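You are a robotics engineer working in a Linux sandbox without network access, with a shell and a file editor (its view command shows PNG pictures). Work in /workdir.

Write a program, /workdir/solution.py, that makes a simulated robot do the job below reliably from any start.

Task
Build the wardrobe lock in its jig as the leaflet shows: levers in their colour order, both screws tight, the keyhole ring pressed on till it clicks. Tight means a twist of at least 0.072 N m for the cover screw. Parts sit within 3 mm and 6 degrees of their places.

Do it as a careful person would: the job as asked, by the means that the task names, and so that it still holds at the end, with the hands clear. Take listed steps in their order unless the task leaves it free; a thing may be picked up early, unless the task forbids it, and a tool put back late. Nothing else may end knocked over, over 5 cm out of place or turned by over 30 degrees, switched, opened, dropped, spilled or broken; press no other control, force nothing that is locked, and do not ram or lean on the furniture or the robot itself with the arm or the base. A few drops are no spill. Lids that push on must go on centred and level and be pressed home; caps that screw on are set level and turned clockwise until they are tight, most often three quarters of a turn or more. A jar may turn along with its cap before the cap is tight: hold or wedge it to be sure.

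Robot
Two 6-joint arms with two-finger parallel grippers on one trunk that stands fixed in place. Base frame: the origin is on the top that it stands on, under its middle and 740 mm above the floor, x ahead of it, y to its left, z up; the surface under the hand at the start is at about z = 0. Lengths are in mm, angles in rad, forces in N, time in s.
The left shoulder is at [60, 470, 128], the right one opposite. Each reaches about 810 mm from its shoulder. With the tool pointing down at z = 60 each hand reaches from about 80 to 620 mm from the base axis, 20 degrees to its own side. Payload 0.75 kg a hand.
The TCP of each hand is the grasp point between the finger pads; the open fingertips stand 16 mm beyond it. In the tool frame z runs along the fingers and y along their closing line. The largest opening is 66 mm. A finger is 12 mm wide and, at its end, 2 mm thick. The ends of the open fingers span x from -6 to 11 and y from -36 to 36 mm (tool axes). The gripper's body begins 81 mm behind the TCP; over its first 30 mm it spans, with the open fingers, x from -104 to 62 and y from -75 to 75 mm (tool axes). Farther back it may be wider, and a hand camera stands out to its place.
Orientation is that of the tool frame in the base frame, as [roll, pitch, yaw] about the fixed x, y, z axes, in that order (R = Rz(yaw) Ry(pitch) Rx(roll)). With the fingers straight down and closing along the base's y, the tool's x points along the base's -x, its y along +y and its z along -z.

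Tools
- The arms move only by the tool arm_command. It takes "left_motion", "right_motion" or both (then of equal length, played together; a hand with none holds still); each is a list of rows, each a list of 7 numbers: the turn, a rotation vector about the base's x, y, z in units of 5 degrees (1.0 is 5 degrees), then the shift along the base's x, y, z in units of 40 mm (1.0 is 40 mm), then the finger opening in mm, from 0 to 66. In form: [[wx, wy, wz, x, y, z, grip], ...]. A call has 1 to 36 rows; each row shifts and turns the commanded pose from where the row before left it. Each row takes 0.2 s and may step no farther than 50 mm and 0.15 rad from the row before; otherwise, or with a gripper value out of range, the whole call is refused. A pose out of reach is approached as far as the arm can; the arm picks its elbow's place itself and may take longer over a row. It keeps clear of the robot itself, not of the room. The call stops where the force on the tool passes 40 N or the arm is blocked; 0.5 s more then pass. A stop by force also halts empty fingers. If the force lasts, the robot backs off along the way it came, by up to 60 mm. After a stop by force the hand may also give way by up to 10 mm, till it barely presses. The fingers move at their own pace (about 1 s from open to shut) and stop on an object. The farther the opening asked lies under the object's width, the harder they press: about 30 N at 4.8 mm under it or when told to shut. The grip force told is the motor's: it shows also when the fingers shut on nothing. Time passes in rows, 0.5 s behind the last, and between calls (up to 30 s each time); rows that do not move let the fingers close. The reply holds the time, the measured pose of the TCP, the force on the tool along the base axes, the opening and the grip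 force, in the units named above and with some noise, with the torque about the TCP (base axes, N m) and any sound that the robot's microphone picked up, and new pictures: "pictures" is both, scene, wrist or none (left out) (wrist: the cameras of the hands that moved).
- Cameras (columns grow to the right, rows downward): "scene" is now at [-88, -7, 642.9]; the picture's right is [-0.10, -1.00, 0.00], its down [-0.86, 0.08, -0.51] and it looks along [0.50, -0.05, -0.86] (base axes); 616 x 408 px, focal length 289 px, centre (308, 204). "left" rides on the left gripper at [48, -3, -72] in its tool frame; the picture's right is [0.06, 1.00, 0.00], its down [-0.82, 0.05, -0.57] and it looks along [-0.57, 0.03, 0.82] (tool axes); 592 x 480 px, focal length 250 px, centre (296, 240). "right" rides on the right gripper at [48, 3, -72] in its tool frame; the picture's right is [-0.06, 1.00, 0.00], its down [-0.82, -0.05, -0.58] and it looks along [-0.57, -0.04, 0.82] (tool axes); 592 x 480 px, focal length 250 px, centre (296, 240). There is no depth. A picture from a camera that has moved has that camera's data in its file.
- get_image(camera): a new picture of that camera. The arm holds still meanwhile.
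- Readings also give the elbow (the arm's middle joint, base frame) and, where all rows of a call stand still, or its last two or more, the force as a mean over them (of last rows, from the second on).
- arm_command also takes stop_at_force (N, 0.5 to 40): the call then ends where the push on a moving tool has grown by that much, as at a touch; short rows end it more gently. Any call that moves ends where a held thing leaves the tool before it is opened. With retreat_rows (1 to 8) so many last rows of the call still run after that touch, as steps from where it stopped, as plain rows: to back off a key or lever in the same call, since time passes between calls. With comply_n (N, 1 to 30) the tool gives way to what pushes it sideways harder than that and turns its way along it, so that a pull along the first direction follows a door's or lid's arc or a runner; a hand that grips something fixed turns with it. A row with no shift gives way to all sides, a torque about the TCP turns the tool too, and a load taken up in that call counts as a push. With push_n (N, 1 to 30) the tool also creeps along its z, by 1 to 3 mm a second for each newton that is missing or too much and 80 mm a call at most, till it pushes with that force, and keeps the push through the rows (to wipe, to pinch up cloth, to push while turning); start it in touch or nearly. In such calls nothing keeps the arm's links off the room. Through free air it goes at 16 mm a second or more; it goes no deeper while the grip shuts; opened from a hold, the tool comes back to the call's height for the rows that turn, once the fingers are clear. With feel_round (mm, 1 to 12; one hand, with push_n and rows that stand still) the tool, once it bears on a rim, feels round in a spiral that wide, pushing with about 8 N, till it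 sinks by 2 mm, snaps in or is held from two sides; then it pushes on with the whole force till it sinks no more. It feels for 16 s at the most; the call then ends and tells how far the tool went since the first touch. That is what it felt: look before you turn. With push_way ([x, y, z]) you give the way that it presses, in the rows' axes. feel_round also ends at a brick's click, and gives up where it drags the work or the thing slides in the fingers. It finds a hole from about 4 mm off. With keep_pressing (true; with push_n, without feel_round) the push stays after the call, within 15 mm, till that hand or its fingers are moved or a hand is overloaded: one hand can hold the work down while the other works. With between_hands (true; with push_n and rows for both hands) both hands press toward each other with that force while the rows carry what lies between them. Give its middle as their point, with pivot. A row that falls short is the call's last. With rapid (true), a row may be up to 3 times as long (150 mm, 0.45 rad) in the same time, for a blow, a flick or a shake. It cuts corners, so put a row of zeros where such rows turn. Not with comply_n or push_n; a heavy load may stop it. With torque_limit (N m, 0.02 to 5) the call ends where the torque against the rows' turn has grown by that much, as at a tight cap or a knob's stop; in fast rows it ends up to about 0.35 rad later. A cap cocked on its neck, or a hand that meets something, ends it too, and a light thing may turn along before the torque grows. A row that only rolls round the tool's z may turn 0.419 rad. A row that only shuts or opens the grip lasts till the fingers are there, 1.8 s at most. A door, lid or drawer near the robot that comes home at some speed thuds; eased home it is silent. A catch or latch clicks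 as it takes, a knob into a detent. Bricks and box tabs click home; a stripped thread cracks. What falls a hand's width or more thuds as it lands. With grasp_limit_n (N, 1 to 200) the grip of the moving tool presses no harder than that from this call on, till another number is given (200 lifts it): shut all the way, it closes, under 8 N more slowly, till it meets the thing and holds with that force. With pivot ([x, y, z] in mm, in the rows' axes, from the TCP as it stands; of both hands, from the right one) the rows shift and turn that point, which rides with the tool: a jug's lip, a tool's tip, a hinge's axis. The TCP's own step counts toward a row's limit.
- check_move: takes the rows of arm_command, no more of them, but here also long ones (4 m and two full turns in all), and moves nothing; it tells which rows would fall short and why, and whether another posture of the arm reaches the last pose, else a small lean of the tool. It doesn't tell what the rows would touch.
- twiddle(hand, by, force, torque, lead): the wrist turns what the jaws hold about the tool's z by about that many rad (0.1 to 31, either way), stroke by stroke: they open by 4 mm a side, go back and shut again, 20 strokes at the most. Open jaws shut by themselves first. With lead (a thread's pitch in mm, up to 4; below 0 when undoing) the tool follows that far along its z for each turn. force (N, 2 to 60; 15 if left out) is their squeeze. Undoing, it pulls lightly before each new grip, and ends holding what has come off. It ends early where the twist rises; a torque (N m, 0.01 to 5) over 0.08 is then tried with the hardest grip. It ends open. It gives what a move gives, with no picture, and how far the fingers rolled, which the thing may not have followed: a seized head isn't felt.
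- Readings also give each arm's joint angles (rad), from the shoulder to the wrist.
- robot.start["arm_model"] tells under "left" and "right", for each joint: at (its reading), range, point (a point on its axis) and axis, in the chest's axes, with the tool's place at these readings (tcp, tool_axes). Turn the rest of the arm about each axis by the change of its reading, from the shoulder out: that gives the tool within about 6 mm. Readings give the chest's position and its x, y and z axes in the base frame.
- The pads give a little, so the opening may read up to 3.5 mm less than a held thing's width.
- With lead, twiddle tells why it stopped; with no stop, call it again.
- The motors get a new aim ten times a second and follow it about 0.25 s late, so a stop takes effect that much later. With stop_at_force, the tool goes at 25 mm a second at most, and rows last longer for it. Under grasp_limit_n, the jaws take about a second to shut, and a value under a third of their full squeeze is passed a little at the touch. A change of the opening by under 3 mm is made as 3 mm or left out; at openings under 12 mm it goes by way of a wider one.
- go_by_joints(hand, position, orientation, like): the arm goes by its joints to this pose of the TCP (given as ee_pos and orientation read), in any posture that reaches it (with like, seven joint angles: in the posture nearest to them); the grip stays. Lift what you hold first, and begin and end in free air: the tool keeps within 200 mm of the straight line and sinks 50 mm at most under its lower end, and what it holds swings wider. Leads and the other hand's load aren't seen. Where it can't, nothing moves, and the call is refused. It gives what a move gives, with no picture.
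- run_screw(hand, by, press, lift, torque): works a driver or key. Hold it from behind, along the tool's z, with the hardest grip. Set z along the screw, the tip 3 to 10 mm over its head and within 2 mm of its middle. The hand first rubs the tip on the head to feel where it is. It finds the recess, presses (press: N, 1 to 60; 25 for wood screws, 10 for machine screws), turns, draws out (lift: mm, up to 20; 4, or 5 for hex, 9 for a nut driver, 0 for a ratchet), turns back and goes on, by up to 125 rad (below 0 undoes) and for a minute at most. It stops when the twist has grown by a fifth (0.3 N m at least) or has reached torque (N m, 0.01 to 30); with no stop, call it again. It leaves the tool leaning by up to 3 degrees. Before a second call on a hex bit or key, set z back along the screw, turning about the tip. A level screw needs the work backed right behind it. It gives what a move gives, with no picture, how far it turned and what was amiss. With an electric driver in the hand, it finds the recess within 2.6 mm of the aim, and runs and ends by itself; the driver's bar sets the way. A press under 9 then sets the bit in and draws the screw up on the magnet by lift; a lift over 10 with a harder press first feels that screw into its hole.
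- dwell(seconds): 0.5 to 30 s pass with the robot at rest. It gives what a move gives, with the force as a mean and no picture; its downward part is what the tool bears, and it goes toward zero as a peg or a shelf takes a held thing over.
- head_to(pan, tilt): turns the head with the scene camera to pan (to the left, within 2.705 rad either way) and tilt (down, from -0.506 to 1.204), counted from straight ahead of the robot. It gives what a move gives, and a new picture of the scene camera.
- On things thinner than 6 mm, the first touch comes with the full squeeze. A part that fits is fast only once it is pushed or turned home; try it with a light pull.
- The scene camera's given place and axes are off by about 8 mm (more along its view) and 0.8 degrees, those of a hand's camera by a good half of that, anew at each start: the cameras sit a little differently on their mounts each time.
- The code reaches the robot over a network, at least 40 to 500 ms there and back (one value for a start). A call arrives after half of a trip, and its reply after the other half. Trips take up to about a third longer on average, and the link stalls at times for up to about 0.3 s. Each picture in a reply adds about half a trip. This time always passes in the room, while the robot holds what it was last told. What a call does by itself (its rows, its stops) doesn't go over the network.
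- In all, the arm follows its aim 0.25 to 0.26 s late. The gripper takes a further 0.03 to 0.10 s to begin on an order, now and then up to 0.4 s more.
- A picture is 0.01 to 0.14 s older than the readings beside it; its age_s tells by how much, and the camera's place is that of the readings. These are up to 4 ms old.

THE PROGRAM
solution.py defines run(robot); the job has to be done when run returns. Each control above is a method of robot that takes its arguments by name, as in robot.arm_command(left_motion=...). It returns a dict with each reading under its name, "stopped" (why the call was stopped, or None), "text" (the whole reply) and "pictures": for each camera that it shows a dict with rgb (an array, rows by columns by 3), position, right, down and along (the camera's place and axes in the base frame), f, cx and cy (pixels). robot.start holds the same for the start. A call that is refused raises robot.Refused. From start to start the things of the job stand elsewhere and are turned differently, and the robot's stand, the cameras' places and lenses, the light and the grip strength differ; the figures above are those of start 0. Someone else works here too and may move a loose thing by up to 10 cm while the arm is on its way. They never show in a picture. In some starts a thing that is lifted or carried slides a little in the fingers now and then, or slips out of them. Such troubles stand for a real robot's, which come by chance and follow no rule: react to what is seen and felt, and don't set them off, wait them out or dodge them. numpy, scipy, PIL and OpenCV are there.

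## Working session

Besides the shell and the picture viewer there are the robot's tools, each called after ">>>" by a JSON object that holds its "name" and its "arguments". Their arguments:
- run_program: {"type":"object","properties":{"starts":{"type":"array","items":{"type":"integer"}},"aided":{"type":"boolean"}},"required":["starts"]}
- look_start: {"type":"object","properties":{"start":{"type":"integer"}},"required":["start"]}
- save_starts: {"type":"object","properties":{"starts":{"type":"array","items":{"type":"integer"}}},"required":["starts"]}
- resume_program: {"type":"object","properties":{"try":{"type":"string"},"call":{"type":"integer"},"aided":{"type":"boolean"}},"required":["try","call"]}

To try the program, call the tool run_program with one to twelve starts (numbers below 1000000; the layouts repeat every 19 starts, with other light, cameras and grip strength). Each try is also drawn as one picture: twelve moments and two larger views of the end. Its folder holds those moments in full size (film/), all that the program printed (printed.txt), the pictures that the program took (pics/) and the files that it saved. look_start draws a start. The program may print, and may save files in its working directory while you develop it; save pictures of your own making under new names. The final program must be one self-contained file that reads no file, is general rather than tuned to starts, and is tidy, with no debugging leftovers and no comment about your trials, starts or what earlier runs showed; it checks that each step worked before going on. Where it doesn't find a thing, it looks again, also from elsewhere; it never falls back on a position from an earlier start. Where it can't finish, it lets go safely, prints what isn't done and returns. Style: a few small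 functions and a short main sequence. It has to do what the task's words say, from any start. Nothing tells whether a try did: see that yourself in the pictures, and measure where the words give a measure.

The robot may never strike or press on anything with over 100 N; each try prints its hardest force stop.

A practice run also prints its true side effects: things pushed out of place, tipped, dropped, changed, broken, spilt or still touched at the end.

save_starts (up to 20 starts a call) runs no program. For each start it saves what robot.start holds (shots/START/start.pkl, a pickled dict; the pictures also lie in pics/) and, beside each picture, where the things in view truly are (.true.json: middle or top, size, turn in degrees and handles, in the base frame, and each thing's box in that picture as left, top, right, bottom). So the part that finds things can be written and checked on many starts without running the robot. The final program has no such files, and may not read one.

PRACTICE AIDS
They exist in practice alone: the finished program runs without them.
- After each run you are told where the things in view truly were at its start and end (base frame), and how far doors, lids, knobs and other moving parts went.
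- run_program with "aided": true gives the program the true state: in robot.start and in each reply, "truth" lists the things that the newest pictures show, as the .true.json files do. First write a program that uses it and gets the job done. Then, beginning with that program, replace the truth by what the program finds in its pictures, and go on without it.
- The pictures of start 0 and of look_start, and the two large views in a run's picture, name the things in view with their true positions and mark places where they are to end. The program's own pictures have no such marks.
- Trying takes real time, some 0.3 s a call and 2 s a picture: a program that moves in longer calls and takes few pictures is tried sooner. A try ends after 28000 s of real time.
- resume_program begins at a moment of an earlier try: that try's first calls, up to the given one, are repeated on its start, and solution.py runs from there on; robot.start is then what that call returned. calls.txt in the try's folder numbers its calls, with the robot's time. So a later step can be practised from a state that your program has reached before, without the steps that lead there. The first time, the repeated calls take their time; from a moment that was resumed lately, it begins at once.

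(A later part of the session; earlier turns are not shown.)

```bash
cd /workdir && ls && wc -l src/*.py && cat build.sh && cat hooks.py lim.py
```

```text
arm0.py
arm1.py
base0.py
build.sh
cases.py
dev.py
drops.py
ds.py
dump.py
exp.py
exp0.py
exp_reduced.py
fit_bolt.py
fit_case.py
fit_driver.py
fit_finger.py
fit_lever.py
fit_screw.py
gt.pkl
gt.py
hooks.py
jq.py
kin0.py
last.sh
lim.py
mont.py
mv.py
n.sh
names.py
odd.py
pics
plot.py
res.py
runs
s.sh
shots
solution.py
src
src_ctx10
src_ctx11
src_ctx12
src_ctx5
src_ctx6
src_ctx7
src_ctx8
src_ctx9
start0
sub.py
t.py
t2.py
tdriver.py
tints.pkl
tipxy.py
tp.py
tplan.py
tr.py
trec.py
tsc.py
tscrew.py
tscrew2.py
up.py
v
    23 src/00_head.py
    47 src/10_geometry.py
   111 src/20_shape.py
    30 src/22_loft.py
    70 src/25_parts.py
   102 src/27_catalog.py
   176 src/30_view.py
    48 src/32_search.py
    57 src/35_fingers.py
    59 src/40_kin.py
   236 src/45_arm.py
   126 src/50_bench.py
   109 src/55_calibrate.py
   189 src/60_find.py
    80 src/65_plan.py
   300 src/70_handle.py
    51 src/80_driver.py
   163 src/85_fasten.py
    51 src/90_main.py
  2028 total
#!/bin/bash
# build.sh [extra files...]
cd /workdir; cat src/*.py "$@" > solution.py; python -c "import ast;ast.parse(open('/workdir/solution.py').read())"; wc -l solution.py


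# ---- development hooks
import pickle, time, traceback, os
np.set_printoptions(precision=1, suppress=True, linewidth=170)
LOG = dict(looks=[], truth={}, notes=[], marks={}, moves=[])
CALLS, SIM, WALL, LIMIT = [0], [0], time.time(), [1e9]
def note(*a):
    line = '%d/%d ' % (CALLS[0], len(LOG['looks']) - 1) + ' '.join('%.2f' % x if isinstance(x, float) else str(np.array(x) if isinstance(x, list) else x) for x in a)
    LOG['notes'].append(line)
def _truths(part):
    key = {'case': 'lock case', 'bolt': 'lock bolt', 'cover': 'lock cover', 'screwdriver': 'cross screwdriver'}.get(part.name, 'cover screw' if 'screw' in part.name else part.name.replace(' lever', ' lock lever'))
    return [t for t in LOG.get('now') or [] if t['name'] == key]
def true(part): return [(t['centre'], t['yaw'], t['tilt']) for t in _truths(part)].__repr__().replace('.0', '')
def err(part, T):
    p = part.shape.points; c = apply(T, (p.min(0) + p.max(0)) / 2 + [0, 0, -1 if part.shape is COVER or 'lever' in part.name else 0])
    return min([c - t['centre'] for t in _truths(part)], key=norm, default=c)
def state(bench):
    return dict(jig=bench.jig, leaflets=bench.leaflets, built={p.name: T for p, T in bench.built.items()},
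                arms=[(a.offsets, a.mount, a.aim, a.opening) for a in bench.arms], views=[v.index for v in bench.views], lock_views=[v.index for v in bench.lock_views], call=CALLS[0])
def checkpoint(bench, name):
    LOG['marks'][name] = state(bench); note('==== done', name, 'wall %.0f cpu %.0f sim %.0f' % (time.time() - WALL, time.process_time(), SIM[0]))
class Spy:
    def __init__(s, robot): s._r = robot; s.start = robot.start; s.Refused = robot.Refused; s.note(robot.start)
    def note(s, r):
        if r.get('pictures') and 'truth' in r: LOG['now'] = r['truth']
    def __getattr__(s, name):
        def call(**k):
            r = getattr(s._r, name)(**k); CALLS[0] += 1; s.note(r); assert time.time() - WALL < LIMIT[0], 'dev time limit'; SIM[0] = r.get('time_s', SIM[0])
            if r['stopped'] or 'out of reach' in r['text']: note('   !!', name, r['stopped'], [l for l in r['text'].split('\n') if 'out of reach' in l].__repr__())
            for l in r['text'].split('\n'):
                if l.startswith(('sound', 'heard')) or 'microphone' in l: note('   ))', l)
            return r
        return call
def restore(robot, run, mark, parts):
    L = pickle.load(open('/workdir/runs/%s/log.pkl' % run, 'rb')); S = L['marks'][mark]
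    b = Bench(SimpleNamespace(start=L['start'])); b.robot = robot; b.jig, b.leaflets = S['jig'], S['leaflets']
    LOG['start'] = L['start']; LOG['bench'] = b
    for a, (a.offsets, a.mount, a.aim, a.opening) in [(a, x) for a, x in zip(b.arms, S['arms'])]: a.robot, a.reply = robot, robot.start; a.aim, a.opening = a.read, min(66, a.width)
    b.built = {p: S['built'][p.name] for p in parts if p.name in S['built']}
    for i in S['views'] + S['lock_views']:
        l = L['looks'][i]; LOG['looks'].append(l)
        v = View(dict(rgb=cv2.imdecode(l['jpg'], 1), f=l['f'], cx=296, cy=240, right=[1, 0, 0], down=[0, 1, 0], along=[0, 0, 1], position=[0, 0, 0]), l['camera'])
        mask_fingers(v, l['tool'], l['width']); v.index = len(LOG['looks']) - 1; v.tool, v.arm = l['tool'], b.arms[l['h'] == 'left']
        (b.views if i in S['views'] else b.lock_views).append(v)
    return b
_look = Arm.look
def look(self):
    v = _look(self)
    LOG['looks'].append(dict(h=self.hand, call=CALLS[0], jpg=cv2.imencode('.jpg', self.picture['rgb'], [cv2.IMWRITE_JPEG_QUALITY, 96, cv2.IMWRITE_JPEG_SAMPLING_FACTOR, cv2.IMWRITE_JPEG_SAMPLING_FACTOR_444])[1], f=self.picture['f'], camera=v.camera, tool=self.tool, width=self.width, truth=LOG.get('now')))
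    v.index = len(LOG['looks']) - 1
    return v
Arm.look = look
_send = Arm.send
def send(self, rows, **k):
    aim = self.aim.copy(); ok = _send(self, rows, **k); r = self.reply
    LOG['moves'].append((CALLS[0], self.hand, ok and 'push_n' not in k, aim, self.read, r[self.hand + '_contact_force'], r[self.hand + '_wrist_torque'], self.width, r[self.hand + '_grasp_force']))
    return ok
Arm.send = send
_run = run
def run(robot):
    t = time.process_time(); LOG['start'] = robot.start
    try: _run(Spy(robot))
    except Exception: print(traceback.format_exc()[-400:])
    print('cpu %.0f' % (time.process_time() - t), 'looks', len(LOG['looks']), 'calls', CALLS[0])
    if 'bench' in LOG: LOG['end'] = state(LOG.pop('bench'))
    pickle.dump(LOG, open('log.pkl', 'wb')); open('notes.txt', 'w').write('\n'.join(LOG['notes']) + '\n')
def screws(): return str([(t['centre'], t['yaw'], t['tilt']) for t in LOG.get('now') or [] if 'screw' in t['name'] and 'cross' not in t['name'] and t['centre'][2] > 20]).replace('.0', '')
def extra(r): return ' | '.join(l for l in r['text'].split('\n') if not l.startswith(('time_s', 'left_', 'right_', 'chest', 'head', 'left joints', 'right joints')))
def tw(T): return to_twist(T) * [1, 1, 1, 57.3, 57.3, 57.3]

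LIMIT[0] = 10000
```

```bash
cd /workdir && cat src/00_head.py src/10_geometry.py src/20_shape.py src/22_loft.py src/25_parts.py src/27_catalog.py
```

```text
"""Builds the six-lever wardrobe lock in its jig.

Every part is found by fitting its edges to the hand cameras' pictures. The jig is the
world's reference: seeing it calibrates each arm, and every part is steered onto its
seat by measuring the held part and the jig in the same picture.
Lengths are in mm. Poses are 4x4 matrices.
"""
from contextlib import suppress
from copy import copy
from dataclasses import dataclass, replace
from functools import cache, cached_property
from itertools import product
from types import SimpleNamespace

import cv2
import numpy as np
from scipy.interpolate import PchipInterpolator
from scipy.optimize import least_squares
from scipy.spatial.transform import Rotation

inv = np.linalg.inv
norm = np.linalg.norm
rad = np.radians


# ---------------------------------------------------------------- poses

def pose(p=(0, 0, 0), R=np.eye(3)):
    T = np.eye(4)
    T[:3, :3], T[:3, 3] = R, p
    return T


def shift(x=0.0, y=0.0, z=0.0):
    return pose((x, y, z))


def turn(axis, degrees):
    """Turn about 'x', 'y', 'z' or a unit vector."""
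    axis = np.eye(3)["xyz".index(axis)] if isinstance(axis, str) else np.asarray(axis)
    return pose(R=cv2.Rodrigues(axis * rad(degrees))[0])


def from_twist(x):
    return pose(x[:3], cv2.Rodrigues(np.array(x[3:], float))[0])


def to_twist(T):
    return np.r_[T[:3, 3], Rotation.from_matrix(T[:3, :3]).as_rotvec()]


def apply(T, points):
    return np.asarray(points, float) @ T[:3, :3].T + T[:3, 3]


def unit(v):
    return v / np.maximum(norm(v, axis=-1, keepdims=True), 1e-9)


def yaw_of(T):
    return np.degrees(np.arctan2(T[1, 0], T[0, 0]))


def tilt_of(T):
    return np.degrees(np.arccos(np.clip(T[2, 2], -1, 1)))


def spread(xy, z, tilt, yaw):
    """Standard deviations of a pose, from mm and degrees."""
    return np.array([xy, xy, z, rad(tilt), rad(tilt), rad(yaw)])


# ---------------------------------------------------------------- shapes

def arc(x, y, r, a0=0, a1=360):
    a = rad(np.linspace(a0, a1, int(abs(a1 - a0) / 22.5) + 1))
    return [(x + r * c, y + r * s) for c, s in zip(np.cos(a), np.sin(a))]


def box(x0, x1, y0, y1, r=0):
    if not r:
        return [(x0, y0), (x1, y0), (x1, y1), (x0, y1)]
    return (arc(x1 - r, y0 + r, r, -90, 0) + arc(x1 - r, y1 - r, r, 0, 90)
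            + arc(x0 + r, y1 - r, r, 90, 180) + arc(x0 + r, y0 + r, r, 180, 270))


def loop(outline, z):
    return [(x, y, z) for x, y in list(outline) + [outline[0]]]


def sample_line(line, step):
    """Points along a polyline, with their tangents."""
    line = np.array(line, float)
    legs = np.diff(line, axis=0)
    ends = np.cumsum(norm(legs, axis=1))
    count = max(1, int(ends[-1] / step + 0.37))
    at = (np.arange(count) + 0.47) * ends[-1] / count
    leg = np.searchsorted(ends, at)
    along = unit(legs)[leg]
    return line[leg + 1] - along * (ends[leg] - at)[:, None], along


class Shape:
    """A rigid thing's edges, and its solid as a height field to tell what it hides.

    slabs: (z0, z1, outline, *holes). lathes: (x, y, bore, [(radius, z), ...]) from the foot
    up. lines: further edges as polylines. Foot edges are left out unless feet is set.
    """

    def __init__(self, slabs=(), lathes=(), lines=(), step=1.5, feet=True, cell=0.25):
        self.slabs, self.lathes, self.step, self.cell = slabs, lathes, step, cell
        lines = list(lines)
        for z0, z1, *outlines in slabs:
            lines += [loop(o, z) for o in outlines for z in ((z0, z1) if feet else (z1,))]
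        samples = [sample_line(line, step) for line in lines]
        for x, y, bore, profile in lathes:
            for r, z in [profile[0], profile[-1]] + [(bore, profile[-1][1])] * bool(bore):
                a = np.linspace(0, 2 * np.pi, int(r * 3.1) + 6, endpoint=False)
                c, s, o = np.cos(a), np.sin(a), np.zeros_like(a)
                samples.append((np.c_[x + r * c, y + r * s, z + o], np.c_[-s, c, o]))
        self.points, self.tangents = (np.vstack(part) for part in zip(*samples))

    def edges(self, eye):
        """Edge points and tangents seen from eye, with the outlines of the round parts."""
        samples = [(self.points, self.tangents)]
        for x, y, _, profile in self.lathes:
            to_eye = eye[:2] - (x, y)
            for (r0, z0), (r1, z1) in zip(profile, profile[1:]):
                if z1 - z0 < 1.4:
                    continue
                cosine = (r0 + (r1 - r0) * (eye[2] - z0) / (z1 - z0)) / max(norm(to_eye), 1e-6)
                for side in (-1, 1) if abs(cosine) < 0.9 else ():
                    a = np.arctan2(to_eye[1], to_eye[0]) + side * np.arccos(cosine)
                    ends = [(x + r * np.cos(a), y + r * np.sin(a), z) for r, z in ((r0, z0), (r1, z1))]
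                    samples.append(sample_line(ends, min(self.step, 1.5)))
        return (np.vstack(part) for part in zip(*samples))

    @cached_property
    def solid(self):
        corners = [self.points] + [[(x + k * r, y + k * r, z) for r, z in profile for k in (-1, 1)]
                                   for x, y, _, profile in self.lathes]
        low, high = np.vstack(corners).min(0) - 1, np.vstack(corners).max(0) + 1
        size = ((high - low)[1::-1] / self.cell).astype(int) + 2
        top, bottom = np.full(size, -1e3, "f4"), np.full(size, 1e3, "f4")
        slabs = list(self.slabs)
        for x, y, bore, profile in self.lathes:
            for (r0, z0), (r1, z1) in zip(profile, profile[1:]):
                slabs.append((z0, z1, arc(x, y, min(r0, r1)), *[arc(x, y, bore)] * bool(bore)))
        for z0, z1, *outlines in slabs:
            mask = np.zeros(size, "u1")
            cv2.fillPoly(mask, [np.int32(np.round((np.array(o) - low[:2]) / self.cell)) for o in outlines], 1)
            mask = (cv2.erode(mask, np.ones((3, 3))) > 0) & (z1 > z0)
            top[mask], bottom[mask] = np.maximum(top[mask], z1), np.minimum(bottom[mask], z0)
        return low, high, top, bottom

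    @cached_property
    def roof(self):
        return cv2.dilate(self.solid[2], cv2.getStructuringElement(cv2.MORPH_ELLIPSE, (9, 9)))

    def depth(self, points):
        """How far the deepest of the points (in this shape's frame) lies under the solid's top."""
        cell = ((points[:, :2] - self.solid[0][:2]) / self.cell + 0.5).astype(int)
        inside = ((cell >= 0) & (cell < self.roof.shape[::-1])).all(1)
        return np.max(self.roof[cell[inside, 1], cell[inside, 0]] - points[inside, 2], initial=-1e3)

    def hides(self, points, eye):
        """Which of the points (in this shape's frame) the solid hides from eye."""
        low, high, top, bottom = self.solid
        ray = eye - points
        ray[np.abs(ray) < 1e-9] = 1e-9
        a, b = (low - points) / ray, (high - points) / ray
        near = np.minimum(a, b).max(1).clip(0, 1)
        far = np.maximum(a, b).min(1).clip(0, 1)
        hidden = np.zeros(len(points), bool)
        crossing = far > near
        t = near[crossing, None] + (far - near)[crossing, None] * np.linspace(0.02, 1, 40) ** 1.5
        p = points[crossing, None] + ray[crossing, None] * t[..., None]
        cell = ((p[..., :2] - low[:2]) / self.cell + 0.5).astype(int)
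        i, j = cell[..., 1], cell[..., 0]
        hidden[crossing] = ((p[..., 2] < top[i, j] - 0.1) & (p[..., 2] > bottom[i, j] + 0.1)).any(1)
        return hidden


class Loft(Shape):
    """A smooth body along z. Each section is z, radius and how far its flanks and corners bulge.

    Its edges are its outline and the sections listed in seams.
    """

    def __init__(self, sections, seams):
        a = np.linspace(0, 2 * np.pi, 49)
        knots = np.r_[0, np.cumsum(norm(np.diff(sections, axis=0), axis=1))]

        def rings(at):
            z, r, bulge = PchipInterpolator(knots, sections)(at).T[..., None]
            r = r * (1 + bulge * (np.sin(2 * a) ** 2 + np.sin(a) ** 2))
            return np.dstack([r * np.cos(a), r * np.sin(a), z + 0 * a])
        super().__init__(lathes=[(0, 0, 0, [(r, z) for z, r, _ in sections])])
        self.skin = rings(np.linspace(0, knots[-1], int(knots[-1] / 2)))
        self.normals = unit(np.cross(*np.gradient(self.skin, axis=(1, 0))))
        self.seams = [sample_line(ring, self.step) for ring in rings(knots[seams])]

    def edges(self, eye):
        facing = (self.normals * (eye - self.skin)).sum(2)
        samples, skin = list(self.seams), np.dstack([self.skin, self.normals, facing])
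        for a, b in ((skin[:, :-1], skin[:, 1:]), (skin[:-1], skin[1:])):
            crossing = a[..., 6] * b[..., 6] < 0
            a, b = a[crossing], b[crossing]
            outline = a + (b - a) * a[:, 6:] / (a - b)[:, 6:]
            samples.append((outline[:, :3], unit(np.cross(outline[:, 3:6], eye - outline[:, :3]))))
        return (np.vstack(part) for part in zip(*samples))


# ---------------------------------------------------------------- the parts
# The lock's frame has its origin under the middle of the case and x toward the levers' pivot.

PIVOT, KEY, GUIDE, BOSSES = (32, 10), (0, -16.5), (-31, -6.3), [(41, -18), (-41, -18)]
FLOOR, RIM, LEAF = 3.0, 21.0, 2.4


def pin(x, y, r, tip, z0, z1, taper=3.0):
    return x, y, 0, [(r, z0), (r, z1 - taper), (tip, z1)]


def uprights(outline, z0, z1):
    return [[(x, y, z0), (x, y, z1)] for x, y in outline]


def jig_shape():
    pins = [(36, 33.3), (-36, 33.3), (36, -33.3), (-36, -33.3), (-56.4, -13.95), (56.4, -12.1)]
    mark = [(-88.9, 9.95), (-67.7, 0.45), (-67.7, 19.45)]
    return Shape([(-10.5, -0.8, box(-89.8, 89.8, -51.3, 51.3))], [pin(x, y, 3.8, 2.15, 0, 9.7, 8.3) for x, y in pins],
                 [loop(mark, 0.25), loop(arc(-78, -40, 7.7), 0.9), loop(arc(78, 40, 7.7), 0.9)], 2.5, False)


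def case_shape():
    inner = [(-49, 26), (49, 26), (49, -26), (-49, -26), (-49, -0.3)]
    wall = ([(-52, -0.3)] + arc(-48.7, -25.7, 3.3, 180, 270) + arc(48.7, -25.7, 3.3, -90, 0)
            + arc(48.7, 25.7, 3.3, 0, 90) + arc(-48.7, 25.7, 3.3, 90, 180)
            + [(-52, 20.6), (-49, 20.6)] + inner)
    posts = [pin(*PIVOT, 2.9, 2.1, FLOOR, 29), pin(*KEY, 2.9, 2.1, FLOOR, 17.5), pin(*GUIDE, 2.4, 1.5, FLOOR, 17.5)]
    bosses = [(x, y, 2.1, [(5.1, FLOOR), (5.1, RIM)]) for x, y in BOSSES]
    lines = [loop(box(-52, 52, -29, 29, 3.3), 0.6), [(x, y, FLOOR) for x, y in inner]]
    return Shape([(0, RIM, wall)], posts + bosses, lines, 2, False)


def bolt_shape():
    plate = [(-26.8, -10), (6.5, -10), (6.5, -5), (15.8, -5), (15.8, -10), (55, -10), (55, 10), (-26.8, 10)]
    head, stump = box(-55, -26.8, -9.7, 9.7), box(-0.4, 2.7, -0.6, 2.6)
    return Shape([(0, 3, plate, box(38, 47.7, -3.15, 3.15)), (0, 16.9, head), (3, 17.3, stump)],
                 lines=uprights(head, 0, 16.9) + uprights(stump, 3, 17.3))


def lever_shape(belly):
    """A lever with its origin in the pivot hole. Its belly and its gate go with its colour."""
    gate = belly - 15.6
    outline = (arc(0, 0, 9, -85, 85) + [(-21.6, 11)] + arc(-52, 8, 3, 90, 180) + arc(-52, -8, 3, 180, 270)
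               + [(-45, -11), (-37, -belly), (-27, -belly), (-17.5, -10.2)])
    window = [(-46.7, -3.75), (-36.8, -3.75), (-36.8, gate - 1), (-32.8, gate - 1), (-32.8, -5), (-25.9, -5),
              (-25.9, 6.3), (-32.8, 6.3), (-32.8, gate + 1), (-36.8, gate + 1), (-36.8, 4.65), (-46.7, 4.65)]
    return Shape([(0, LEAF, outline, window, arc(0, 0, 3.3))], (), [[(-20.9, -10, LEAF), (-20.9, 10, LEAF)]], 1.2, False)


def cover_shape():
    holes = [arc(*PIVOT, 3.3), arc(*KEY, 6.25)] + [arc(x, y, 2.5) for x, y in BOSSES]
    return Shape([(0, 2, box(-52, 52, -29, 29, 3.4), *holes)], feet=False)


JIG, CASE, BOLT, COVER = jig_shape(), case_shape(), bolt_shape(), cover_shape()
TRAYS = Shape([(-12, 0, box(-345, -135, -55, 136)), (-12, -2, box(-114, 114, 100, 150)), (-12, 0, box(135, 286, -60, 175)),
               (0, 10, box(162, 255, 56, 64)), (0, 10, box(172, 249, 119, 149))]
              + [(0, 10, box(x - 25, x + 25, y - 5.5, y + 5.5)) for x in (-286, -186) for y in (-20, 40, 100)], cell=0.5)
BARREL = Shape(lathes=[(0, 0, 3.05, [(5.9, 0), (5.9, 26.7), (5.1, 28)])], lines=[loop(arc(0, 0, 5.9), 26.7)])
SLEEVE = Shape(lathes=[(0, 0, 2.6, [(5.35, 0), (5.35, 17)])])
RING = Shape(lathes=[(0, 0, 6.1, [(10.9, 0), (10.9, 6.8), (9.9, 8)])], lines=[loop(arc(0, 0, 10.9), 6.8), loop(arc(0, 0, 6.1), 0)])
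SCREW = Shape(lathes=[(0, 0, 0, [(1.4, 0), (2.05, 0.6), (2.05, 9.6), (4.15, 9.6), (4.15, 12.8), (3.1, 14)])],
              lines=[loop(arc(0, 0, 4.15), z) for z in (9.6, 12.8)], step=1)
SCREWDRIVER = Loft([(0, 0.7, 0), (5, 2.75, 0), (14, 2.75, 0), (99.9, 2.75, 0)]
                   + [(z, r, 0.08) for z, r in ((100.4, 7.4), (103.4, 11.55), (108.4, 12.4), (115, 11.6), (124.7, 11.75),
                                                (142, 14.3), (165, 15.1), (186.5, 15.3), (196, 14), (201.5, 9.1), (204, 1))],
                   seams=[2, 8, 11])


@dataclass(eq=False)
class Part:
    """What the program knows of a part. Points are in the part's own frame."""
    name: str
    shape: Shape
    seat: np.ndarray  # its pose in the lock
    entry: float  # how far above its seat it first meets the lock
    keys: list  # the points that have to be lined up
    grip: tuple  # the point between the pads
    depth: float  # how far the fingertips reach past that point
    width: float
    paint: tuple  # its tint against that of wood
    patch: list  # points that show the paint
    size: tuple  # the length and breadth of the painted patch
    levels: tuple  # heights at which it may rest
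    rests: tuple = (np.eye(4),)  # the ways it may lie
    leans: tuple = ()  # further tilts that it may have
    holds: tuple = ()  # other places to grip it, from grip, that serve to move it out of a corner
    thickness: float = 0  # its width when it is gripped by its faces
    round: bool = False
    play: float = 0.5  # how well it has to be lined up
    leeway: float = 1.6  # how far from its seat it may seem to sit
    plain: float = 0.58  # the least belief in a fit that shows the part plainly
    fallen: bool = False

    @property
    def middle(self):
        return np.mean(self.patch, 0)


STEEL, BRASS = (-0.35, -0.07, 0.25), (0.33, 0.35, 0.3)
LEVERS = [("red", 16, (0.35, -0.75, -0.17)), ("white", 13, (-0.34, -0.08, 0.55)), ("blue", 18, (-0.87, -0.19, -0.05)),
          ("purple", 14, (-0.54, -0.76, -0.05)), ("green", 17, (-0.39, 0.58, -0.15)), ("black", 15, (-0.34, -0.13, -0.4))]
PROPPED = [turn("x", a) @ turn("y", b) for a in (-7, 0, 7) for b in (-7, 0, 7)]


def dots(xs, ys, z):
    return [(x, y, z) for x in xs for y in ys]


def list_parts():
    """The parts in the leaflet's order."""
    rolled = [turn("x", a) for a in (-45, -33, -20, 0, 20, 33, 45)]
    parts = [
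        Part("case", CASE, np.eye(4), 9.7, dots((-25, 25), [0], 0), (0, 0, 15), 6, 58,
             STEEL, dots(range(-30, 31, 15), (-9, 0, 14), FLOOR), (104, 58), (0, 10), leans=PROPPED,
             holds=dots((-25, 25), [0], 0), thickness=RIM, play=0.8),
        Part("bolt", BOLT, shift(-11, 10, FLOOR), 26, [(-41, 0, 0), (15, 0, 0)], (-50, 0, 11), 4, 19.6,
             STEEL, dots((-15, 10, 22, 32), (-2, 6), 3) + dots((-48, -36), (-5, 5), 17), (110, 20), (0, 12, 22),
             leans=PROPPED, holds=[(16, 0, 0), (36, 0, -8), (75, 0, -8)], thickness=17),
        Part("key barrel", BARREL, shift(*KEY, FLOOR), 14.5, [(0, 0, 0)], (0, 0, 22), 4.5, 12,
             BRASS, loop(arc(0, 0, 4.2), 28), (12, 12), (0, 10), thickness=28, round=True, plain=0.52),
        Part("guide sleeve", SLEEVE, shift(*GUIDE, FLOOR), 14.5, [(0, 0, 0)], (0, 0, 13.5), 3.5, 10.7,
             (-0.26, -0.07, -0.5), loop(arc(0, 0, 4), 17), (11, 11), (0, 10), thickness=17, round=True)]
    for i, (colour, belly, paint) in enumerate(LEVERS):
        z = FLOOR + 3 + LEAF * i
        parts.append(Part(colour + " lever", lever_shape(belly), shift(*PIVOT, z), 29 - z, [(0, 0, 0)], (-5, 0, 1.2), 3, 19,
                          paint, dots([-51], (-6, 0, 6), 2) + dots((-44, -36, -28), (-8, 8.3), 2), (34, 24), (0, 12, 22),
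                          leans=rolled, holds=[(-44, 0, 0)], thickness=LEAF))
    parts.append(Part("cover", COVER, shift(z=RIM), 10, [(*KEY, 0), (*PIVOT, 0)], (0, 0, 1), 4, 58,
                      STEEL, dots((-40, -20, 0, 20, 42), (-5, 3, 20), 2), (104, 58), (0, 12, 22),
                      leans=PROPPED, holds=dots((-25, 25, -44, 44), [0], 0), thickness=2))
    for side, boss in zip(("first", "second"), BOSSES):
        parts.append(Part(side + " screw", SCREW, shift(*boss, RIM - 2.7), 4.7, [(0, 0, 0)], (0, 0, 11.5), 2.5, 8.6,
                          (-0.27, -0.03, 0.1), [(0, 0, z) for z in (3, 5, 7, 10, 11, 12)], (14, 7), (0, 10),
                          rests=[shift(z=1.9) @ turn("y", 75)], thickness=14, round=True, leeway=2.6, plain=0.51))
    parts.append(Part("keyhole ring", RING, shift(*KEY, RIM + 2), 8, [(0, 0, 0)], (0, 0, 4.5), 3, 22,
                      BRASS, loop(arc(0, 0, 8), 8), (22, 22), (0, 10), thickness=8, round=True, leeway=2.3, plain=0.52))
    return parts


def resting(part, R):
    """The pose of the part turned by R with its lowest point on the table."""
    return shift(z=-apply(R, part.shape.points)[:, 2].min()) @ R


def tumbled(part, on_jig):
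    """The part as it may lie after a fall."""
    if part is DRIVER:
        turns = [turn("y", a) for a in (-95, -87, -80)]
    elif part.round:
        turns = [turn("y", a) for a in {RING: (0, 30, 90, 180), SCREW: (0, 40, 64, 77, 180), SLEEVE: (0, 30, 60, 90),
                                        BARREL: (0, 30, 60, 90, 120)}[part.shape]]
    else:
        turns = [turn("x", a) for a in (0, -22, 22, 180, 160, 200)] + [turn("y", a) for a in (-15, 15)]
        turns += [turn("x", a) for a in (-90, -55, 55, 90) if part.width < 30]
    return replace(part, rests=[resting(part, R) for R in turns], levels=(2, 13, 24, 35) if on_jig else (0, 13), leans=PROPPED, fallen=True)


def kinds(part, T):
    """The part with its usual grip and, if it lies on its side, with a grip from face to face at its upper edge."""
    if not part.thickness or abs(T[2, 1]) < 0.74:
        return [part]
    return [part, replace(part, width=part.thickness, round=False, holds=dots((-3, 3), [0], 0) if part.round else part.holds[:1],
                          grip=(part.grip[0], np.sign(T[2, 1]) * (part.width / 2 - 4), part.thickness / 2))]


DRIVER = Part("screwdriver", SCREWDRIVER, shift(53, 12, 13) @ turn("z", 180), 0, [(0, 0, 0)], (0, 0, 165), 8, 31.3,
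              (-0.39, -0.04, -0.2), dots([13], (-6, 0, 6), 135) + dots([14], (-6, 0, 6), 176), (62, 32), (0,),
              rests=[shift(z=6) @ turn("y", -87)], plain=0.43)
```

```bash
cd /workdir && cat src/30_view.py src/32_search.py src/35_fingers.py src/40_kin.py
```

```text
# ---------------------------------------------------------------- pictures and edge fits

class View:
    """A picture with the pose of its camera, and masks of what the fingers leave free and of what is new in it."""

    def __init__(self, picture, camera=None):
        self.rgb, self.f = picture["rgb"], picture["f"]
        self.centre = np.array([picture["cx"], picture["cy"]]) - 0.5
        axes = np.array([picture["right"], picture["down"], picture["along"]]).T
        self.camera = pose(picture["position"], axes) if camera is None else camera
        self.free, self.fresh = np.ones((2, *self.rgb.shape[:2]), "u1")
        self.arm = self.tool = None
        image = cv2.GaussianBlur(self.rgb.astype("f4"), (0, 0), 0.7)
        self.level = np.median(image[:200:3, ::3])
        self.log = np.log(image + 0.5 * self.level + 2)
        grain = norm(np.diff(self.log[:200:2], axis=1), axis=2)
        self.faint = max(0.03, 3.5 * np.median(grain))
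        self.fields = {}

    @property
    def eye(self):
        return self.camera[:3, 3]

    @cached_property
    def tint(self):
        """Each pixel's warmth (red over blue), greenness and brightness, as logarithms."""
        r, g, b = np.moveaxis(np.log(cv2.GaussianBlur(self.rgb.astype("f4"), (0, 0), 0.8) + 0.06 * self.level + 1), 2, 0)
        return np.dstack([r - b, 2 * g - r - b, (r + g + b) / 3]).astype("f4")

    @cached_property
    def contrast(self):
        """The tint less that of the bare wood nearby."""
        warmth, green, _ = np.moveaxis(self.tint, 2, 0)
        wood = ((warmth - 0.12) / 0.2).clip(0, 1) ** 2 * (np.abs(green - 0.08) < 0.11) * self.free
        sums = np.dstack([self.tint * wood[..., None], wood]).astype("f4")
        sums = cv2.blur(sums, (51, 51)) + 0.15 * sums.mean((0, 1)) + 1e-6
        return self.tint - sums[..., :3] / sums[..., 3:]

    @cached_property
    def specks(self):
        """How much each pixel looks like a small grey thing: colder than wood, with edges that run every way."""
        def blur(image, by):
            return cv2.GaussianBlur(image.astype("f4"), (0, 0), by)
        slope = np.dstack(np.gradient(self.tint[..., 2]))
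        dx, dy = np.moveaxis(slope / (norm(slope, axis=2, keepdims=True) + 0.06), 2, 0)
        xx, yy, xy = blur(dx * dx, 3.5), blur(dy * dy, 3.5), blur(dx * dy, 3.5)
        grey = (blur(self.contrast[..., 0], 1.5) / -0.2).clip(0, 1)
        return blur(grey, 2) * (xx + yy - np.hypot(xx - yy, 2 * xy)) * cv2.erode(self.free, np.ones((9, 9)))

    def compare(self, before):
        """Count as new only what differs from an earlier view from about the same place."""
        ground = np.array([self.on_plane(self.centre + (u, v), 15) for u in (-150, 150) for v in (-150, 0)])
        warp = cv2.getPerspectiveTransform(*(view.project(ground).astype("f4") for view in (before, self)))
        old = cv2.warpPerspective(before.log, warp, self.free.shape[::-1], borderMode=cv2.BORDER_REPLICATE)
        new = self.log - np.median((self.log - old)[self.free > 0], 0)
        gap = np.maximum(new - cv2.dilate(old, np.ones((3, 3))), cv2.erode(old, np.ones((3, 3))) - new).max(2)
        changed = cv2.blur((gap / self.faint).clip(0, 2), (3, 3)) > 0.9
        self.fresh = cv2.dilate(changed * self.free, np.ones((5, 5)))

    def likeness(self, paint, points):
        """How well the picture has the paint's contrast at the points, from 0 to 1."""
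        pixels, hue = self.project(points), np.array(paint[:2])
        contrast = self.sample(self.contrast, pixels)
        if norm(hue) > 0.45:  # a strong colour may be stronger still
            contrast[..., :2] /= np.maximum(1, contrast[..., :2] @ hue / (hue @ hue))[..., None]
        off = (contrast - paint) / np.r_[0.06 + 0.33 * np.abs(hue), 0.38]
        return np.exp(-0.5 * (off ** 2).sum(-1)) * self.sample(self.free, pixels, cv2.INTER_NEAREST)

    def project(self, points):
        p = apply(inv(self.camera), points)
        return self.f * p[..., :2] / np.maximum(p[..., 2:], 1) + self.centre

    def on_plane(self, pixel, z):
        ray = self.camera[:3, :3] @ np.r_[(pixel - self.centre) / self.f, 1]
        return self.eye + ray * (z - self.eye[2]) / min(ray[2], -0.05)

    def sample(self, image, pixels, how=cv2.INTER_LINEAR):
        return cv2.remap(image, pixels.astype("f4"), None, how)

    def sees(self, points):
        pixels = self.project(points).reshape(1, -1, 2)
        inside = ((pixels > 3) & (pixels < np.array(self.free.shape[::-1]) - 4)).all(2)
        return (inside & (self.sample(self.free, pixels, cv2.INTER_NEAREST) > 0))[0]

    def edge_field(self, slack):
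        """For eight directions: how sure it is that such an edge passes near each pixel."""
        if slack not in self.fields:
            dx, dy = (cv2.Sobel(self.log, cv2.CV_32F, 1 - k, k) / 8 for k in (0, 1))
            xx, yy, xy = (dx * dx).sum(2), (dy * dy).sum(2), (dx * dy).sum(2)
            power, way = xx + yy, 0.5 * np.arctan2(2 * xy, xx - yy)
            ridge = power > 0.4 * cv2.dilate(power, np.ones((3, 3)))
            strength = self.fresh * ridge * power / (power + (1.5 * self.faint) ** 2)
            near = cv2.getStructuringElement(cv2.MORPH_ELLIPSE, (2 * int(slack) + 1,) * 2)
            layers = []
            for k in range(8):
                layer = cv2.dilate(strength * np.cos(way - k * np.pi / 8).astype("f4") ** 8, near)
                layer = cv2.GaussianBlur(layer, (0, 0), 0.5 * slack)
                layer -= 0.5 * cv2.blur(layer, (25, 25))
                layer[self.free == 0] = layer[:, [0, -1]] = layer[[0, -1]] = 0.2
                layers.append(layer)
            self.fields[slack] = np.array(layers)
        return self.fields[slack]

    def find_edges(self, pixels, normals, reach):
        """Offset of the likeliest edge along each normal, and its strength from 0 to 1."""
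        s = np.arange(-np.ceil(2 * reach) - 1, np.ceil(2 * reach) + 1.1, 0.5)
        line = pixels[:, None] + normals[:, None] * s[:, None]
        across = normals[:, None, ::-1] * (1, -1)
        profile = sum(self.sample(self.log, line + k * across) for k in (-1, 0, 1)) / 3
        slope = norm(profile[:, 2:] - profile[:, :-2], axis=2)
        before, here, after = slope[:, :-2], slope[:, 1:-1], slope[:, 2:]
        strength = (here >= before) * (here > after) * here ** 2 / (here ** 2 + self.faint ** 2)
        liking = strength * here ** 0.3 * np.exp(-0.5 * (s[2:-2] / reach) ** 2)
        best = np.arange(len(pixels)), liking.argmax(1)
        bend = np.minimum(before[best] + after[best] - 2 * here[best], -1e-6)
        offset = s[2:-2][best[1]] + np.clip(0.25 * (before[best] - after[best]) / bend, -0.3, 0.3)
        return offset, strength[best] * self.sample(self.fresh, pixels[None], cv2.INTER_NEAREST)[0]


def visible_edges(view, shape, T, others=(), cropped=True):
    """The shape's edge points and tangents that the view shows, in the shape's frame."""
    eye = apply(inv(T), view.eye)
    points, tangents = shape.edges(eye)
    keep = norm(np.cross(tangents, unit(points - eye)), axis=1) > 0.25
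    if cropped:
        keep &= view.sees(apply(T, points))
    for other, place in [(shape, T), *others]:
        if keep.any():
            keep[keep] = ~other.hides(apply(inv(place) @ T, points[keep]), apply(inv(place), view.eye))
    return points[keep], tangents[keep]


def edge_terms(view, points, tangents, T, reach):
    """Pixel offsets to the edges found, their strengths, and their slopes to a twist of T."""
    seen = inv(view.camera) @ T
    p = apply(seen, points)
    pixels = view.f * p[:, :2] / p[:, 2:] + view.centre
    t = tangents @ seen[:3, :3].T
    normals = unit(t[:, :2] - p[:, :2] / p[:, 2:] * t[:, 2:])[:, ::-1] * (1, -1)
    offset, strength = view.find_edges(pixels, normals, reach)
    slope = np.c_[normals, -(normals * p[:, :2]).sum(1) / p[:, 2]] * view.f / p[:, 2:] @ seen[:3, :3]
    return offset, strength, np.c_[slope, np.cross(points, slope)]


class Fit:
    """A fitted pose T, with the share of its edges that were found (score), their number and
    the information matrix about a twist of T."""

    def __init__(self, T, score=0.0, count=0, information=np.zeros((6, 6))):
        self.T, self.score, self.count, self.information = T, score, count, information
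        self.merit = score * count / (count + 10)


def fit_edges(views, shape, T, sigma, others=(), reaches=(4, 3, 2, 1.5, 1, 1, 0.7, 0.7), about=None):
    """Fit the shape's pose from the guess T, which is good to sigma in the frame about."""
    frame = np.eye(4) if about is None else inv(T) @ about
    R, lever = frame[:3, :3], np.cross(np.eye(3), frame[:3, 3])
    to_frame = np.block([[R.T, -R.T @ lever], [np.zeros((3, 3)), R.T]]) / np.array(sigma)[:, None]
    prior, guess = to_frame.T @ to_frame, T
    for i, reach in enumerate(reaches):
        if i % 3 == 0:
            shown = [(view, *visible_edges(view, shape, T, others)) for view in views]
        terms = [edge_terms(*seen, T, reach) for seen in shown if len(seen[1])]
        if not terms:
            return Fit(guess)
        offset, strength, slope = (np.concatenate(part) for part in zip(*terms))
        step, away = np.zeros(6), to_twist(inv(guess) @ T)
        for _ in range(3):
            weight = strength / (1 + ((offset - slope @ step) / (0.6 * reach)) ** 2) ** 2 / max(1, reach) ** 2
            information = slope.T * weight @ slope
            step = np.linalg.solve(information + prior, slope.T @ (weight * offset) - prior @ away)
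        T = T @ from_twist(step)
    score = np.mean(strength * np.exp(-0.5 * ((offset - slope @ step) / 0.7) ** 2))
    return Fit(T, score, len(offset), information)


def search_edges(view, shape, guesses, offsets, others=(), slack=1.5, keep=3):
    """The poses, among the guesses shifted by the offsets, whose edges match the picture best."""
    field, found = view.edge_field(slack), []
    moves = (offsets @ view.camera[:3, :3]).astype("f4")

    def match(p, layer, moves):
        x, y, z = p.T.astype("f4")[:, None] + moves.T[..., None]
        u, v = ((w / z * view.f + float(c) + 0.5).astype("i4").clip(0, n - 1) for w, c, n in zip((x, y), view.centre, field.shape[::-1]))
        return field.take((layer * field.shape[1] + v) * field.shape[2] + u).mean(1)

    for T in guesses:
        points, tangents = visible_edges(view, shape, T, others, cropped=False)
        thin = slice(None, None, len(points) // 120 + 1)
        seen = inv(view.camera) @ T
        p, t = apply(seen, points[thin]), tangents[thin] @ seen[:3, :3].T
        if len(p) < 6 or p[:, 2].min() < 20:
            continue
        way = t[:, :2] - p[:, :2] / p[:, 2:] * t[:, 2:]
        layer = np.round(np.arctan2(way[:, 0], -way[:, 1]) * 8 / np.pi).astype("i4") % 8
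        thin = slice(None, None, len(p) // 35 + 1)
        likely = match(p[thin], layer[thin], moves).argsort()[-100:]
        score, near = match(p, layer, moves[likely]), offsets[likely]
        for _ in range(keep):
            best = score.argmax()
            found.append((score[best], pose(near[best]) @ T))
            score[norm(near - near[best], axis=1) < 2 * slack * p[0, 2] / view.f + 1] = -1
    return [T for _, T in sorted(found, key=lambda hit: -hit[0])[:keep]]


def lattice(span, step, heights=(0,)):
    """Offsets within a level disc, at each of the heights."""
    line = np.arange(-(span // step), span // step + 0.5) * step
    grid = np.stack(np.meshgrid(line, line, heights), -1).reshape(-1, 3)
    return grid[norm(grid[:, :2], axis=1) <= span + step / 2]


def locate(views, shape, guesses, span, sigma, others=(), heights=(0,), keep=3):
    """Search round the guesses in the first view, then fit the best matches to all. Returns the best fit."""
    view = views[0]
    per_pixel = max(20, apply(inv(view.camera), guesses[0][:3, 3])[2]) / view.f
    step = max(1.5 * per_pixel, span / 25)
    slack = min(4, max(1.5, round(step / per_pixel)))
    matches = search_edges(view, shape, guesses, lattice(span, step, heights), others, slack, keep)
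    reaches = (slack + len(views), slack + len(views) - 1, 2, 1.5, 1, 1, 0.7, 0.7)
    fits = [fit_edges(views, shape, T, sigma, others, reaches, pose(apply(T, shape.points.mean(0)))) for T in matches]
    return max(fits, key=lambda fit: fit.merit, default=Fit(guesses[0]))


# ---------------------------------------------------------------- the fingers

# Sections through a finger in the tool's frame: z, x from, x to, y from, y to (y from its pad).
FINGER = np.array([(16, -1.6, 8.2, 0, 1.69), (-30, -18.65, 17.35, 4.77, 21.8),
                   (-46, -25.5, 27, 6.4, 25), (-60, -31.5, 23.5, 8, 24)])


def finger_corners(width):
    """Corners of the sections, by finger and section."""
    corners = np.array([[(x, y + width / 2, z) for x in (x0, x1) for y in (y0, y1)] for z, x0, x1, y0, y1 in FINGER])
    return np.array([corners, corners * (1, -1, 1)])


def finger_outline(width):
    """Points and tangents of the fingers' outline, as a shape gives them."""
    lines = []
    for tip, root in finger_corners(width)[:, :2]:
        lines += [[tip[0] + (tip[0] - root[0]) * k for k in (-0.04, -1.3)], [root[3], tip[3] + (root[3] - tip[3]) * 0.04]]
    ends = [sample_line(tip[[2, 0]] + (tip[[0, 2]] - tip[[2, 0]]) * 0.15, 0.9) for tip in finger_corners(width)[:, 0]]
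    return (np.vstack(part) for part in zip(*[sample_line(line, 2) for line in lines], *ends))


def find_mount(picture, mount, width):
    """Correct the camera's pose in the tool's frame by the fingers' outline in its picture."""
    view = View(picture, mount)
    points, tangents = finger_outline(width)
    grey = np.log(cv2.GaussianBlur(view.rgb.astype("f4").mean(2), (0, 0), 1.5) + 0.3 * view.level)
    dx, dy = cv2.Sobel(grey, cv2.CV_32F, 1, 0), cv2.Sobel(grey, cv2.CV_32F, 0, 1)
    pixels = view.project(points)
    normals = unit(view.project(points + tangents) - pixels)[:, ::-1] * (1, -1)
    middles = view.project(finger_corners(width)[:, :2].mean((1, 2)))[(points[:, 1] < 0).astype(int)]
    normals *= np.sign(((pixels - middles) * normals).sum(1))[:, None]
    moves = lattice(14, 1, np.arange(-14, 15))
    pixels = view.project(points[::2] + moves[:, None])
    brighter = view.sample(dx, pixels) * normals[::2, 0] + view.sample(dy, pixels) * normals[::2, 1]
    T = pose(moves[np.tanh(brighter).mean(1).argmax()])
    outline = SimpleNamespace(edges=lambda eye: (points, tangents), hides=lambda p, eye: np.zeros(len(p), bool))
    fit = fit_edges([view], outline, T, spread(4, 4, 0.4, 0.4), reaches=(4, 3, 2, 2, 1.5, 1, 1, 0.8, 0.8))
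    return inv(fit.T) @ mount, fit.score


def mask_fingers(view, tool, width):
    for finger in apply(tool, finger_corners(width)):
        for piece in zip(finger, finger[1:]):
            cv2.fillConvexPoly(view.free, cv2.convexHull(np.int32(view.project(np.vstack(piece)).round())), 0)
    view.free = cv2.erode(view.free, np.ones((7, 7)))


@cache
def finger_points(width):
    """Points all through the lowest 28 mm of both fingers."""
    z, a, b = (v.reshape(-1, 1) for v in np.meshgrid([0, 2, 4, 7, 10, 14, 20, 28], np.linspace(0, 1, 7), [0, 0.5, 1]))
    z, x0, x1, y0, y1 = (FINGER[0] + (FINGER[1] - FINGER[0]) * z / 46).T
    points = np.c_[x0 + (x1 - x0) * a[:, 0], width / 2 + y0 + (y1 - y0) * b[:, 0], z]
    return np.vstack([points, points * (1, -1, 1)])


# ---------------------------------------------------------------- kinematics

TIP = np.array([3.3, 0.0, 16.0])
DOWN = turn("y", 180)


def spin_z(a):
    c, s = np.cos(a), np.sin(a)
    return np.array([[c, -s, 0], [s, c, 0], [0, 0, 1]])


def spin_y(a):
    c, s = np.cos(a), np.sin(a)
    return np.array([[c, 0, s], [0, 1, 0], [-s, 0, c]])


class Chain:
    """An arm's six joints: waist, shoulder, elbow and a spherical wrist."""

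    def __init__(self, start, hand):
        model = start["arm_model"][hand]
        points = np.array(model["point"]) + start["chest position"]
        self.shoulder, elbow, wrist = points[1], points[3], points[5]
        self.sense = np.sign(model["axis"][0][2])
        self.upper, self.fore = norm(elbow - self.shoulder), norm(wrist - elbow)
        self.hand = norm(np.array(model["tcp"]) + start["chest position"] - wrist)
        upper = elbow - self.shoulder
        out = np.cross(model["axis"][1], (0, 0, 1))
        self.crank = np.arctan2(upper @ out, upper[2]) - model["at"][1]

    def frames(self, q):
        """The joints' places and axes, and the tool's pose."""
        s = self.sense
        waist = spin_z(s * q[0])
        elbow = self.shoulder + waist @ spin_y(q[1] + self.crank)[:, 2] * self.upper
        fore = waist @ spin_y(q[1] + q[2])
        wrist = elbow + fore[:, 2] * self.fore
        rolled = fore @ spin_z(s * q[3])
        R = rolled @ spin_y(q[4]) @ spin_z(s * q[5])
        places = np.array([self.shoulder, self.shoulder, elbow, wrist, wrist, wrist])
        axes = np.array([(0, 0, s), waist[:, 1], waist[:, 1], s * fore[:, 2], rolled[:, 1], s * R[:, 2]])
        return places, axes, pose(wrist + R[:, 2] * self.hand, R)

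    def tool(self, q):
        return self.frames(q)[2]

    def joints(self, T, roll=0.0):
        """The elbow-up joint angles for a tool pose, with the last one nearest to roll."""
        d = T[:3, 3] - T[:3, 2] * self.hand - self.shoulder
        bearing, reach, a, b = np.arctan2(d[1], d[0]), norm(d), self.upper, self.fore
        bend = np.arccos(np.clip((reach ** 2 - a ** 2 - b ** 2) / (2 * a * b), -1, 1))
        lean = np.arctan2(norm(d[:2]), d[2]) - np.arctan2(b * np.sin(bend), a + b * np.cos(bend))
        W = (spin_z(bearing) @ spin_y(lean + bend)).T @ T[:3, :3]
        s = self.sense
        last = s * np.arctan2(W[2, 1], -W[2, 0])
        return np.array([s * bearing, lean - self.crank, bend + self.crank, s * np.arctan2(W[1, 2], W[0, 2]),
                         np.arccos(np.clip(W[2, 2], -1, 1)), roll + (last - roll + np.pi) % (2 * np.pi) - np.pi])
```

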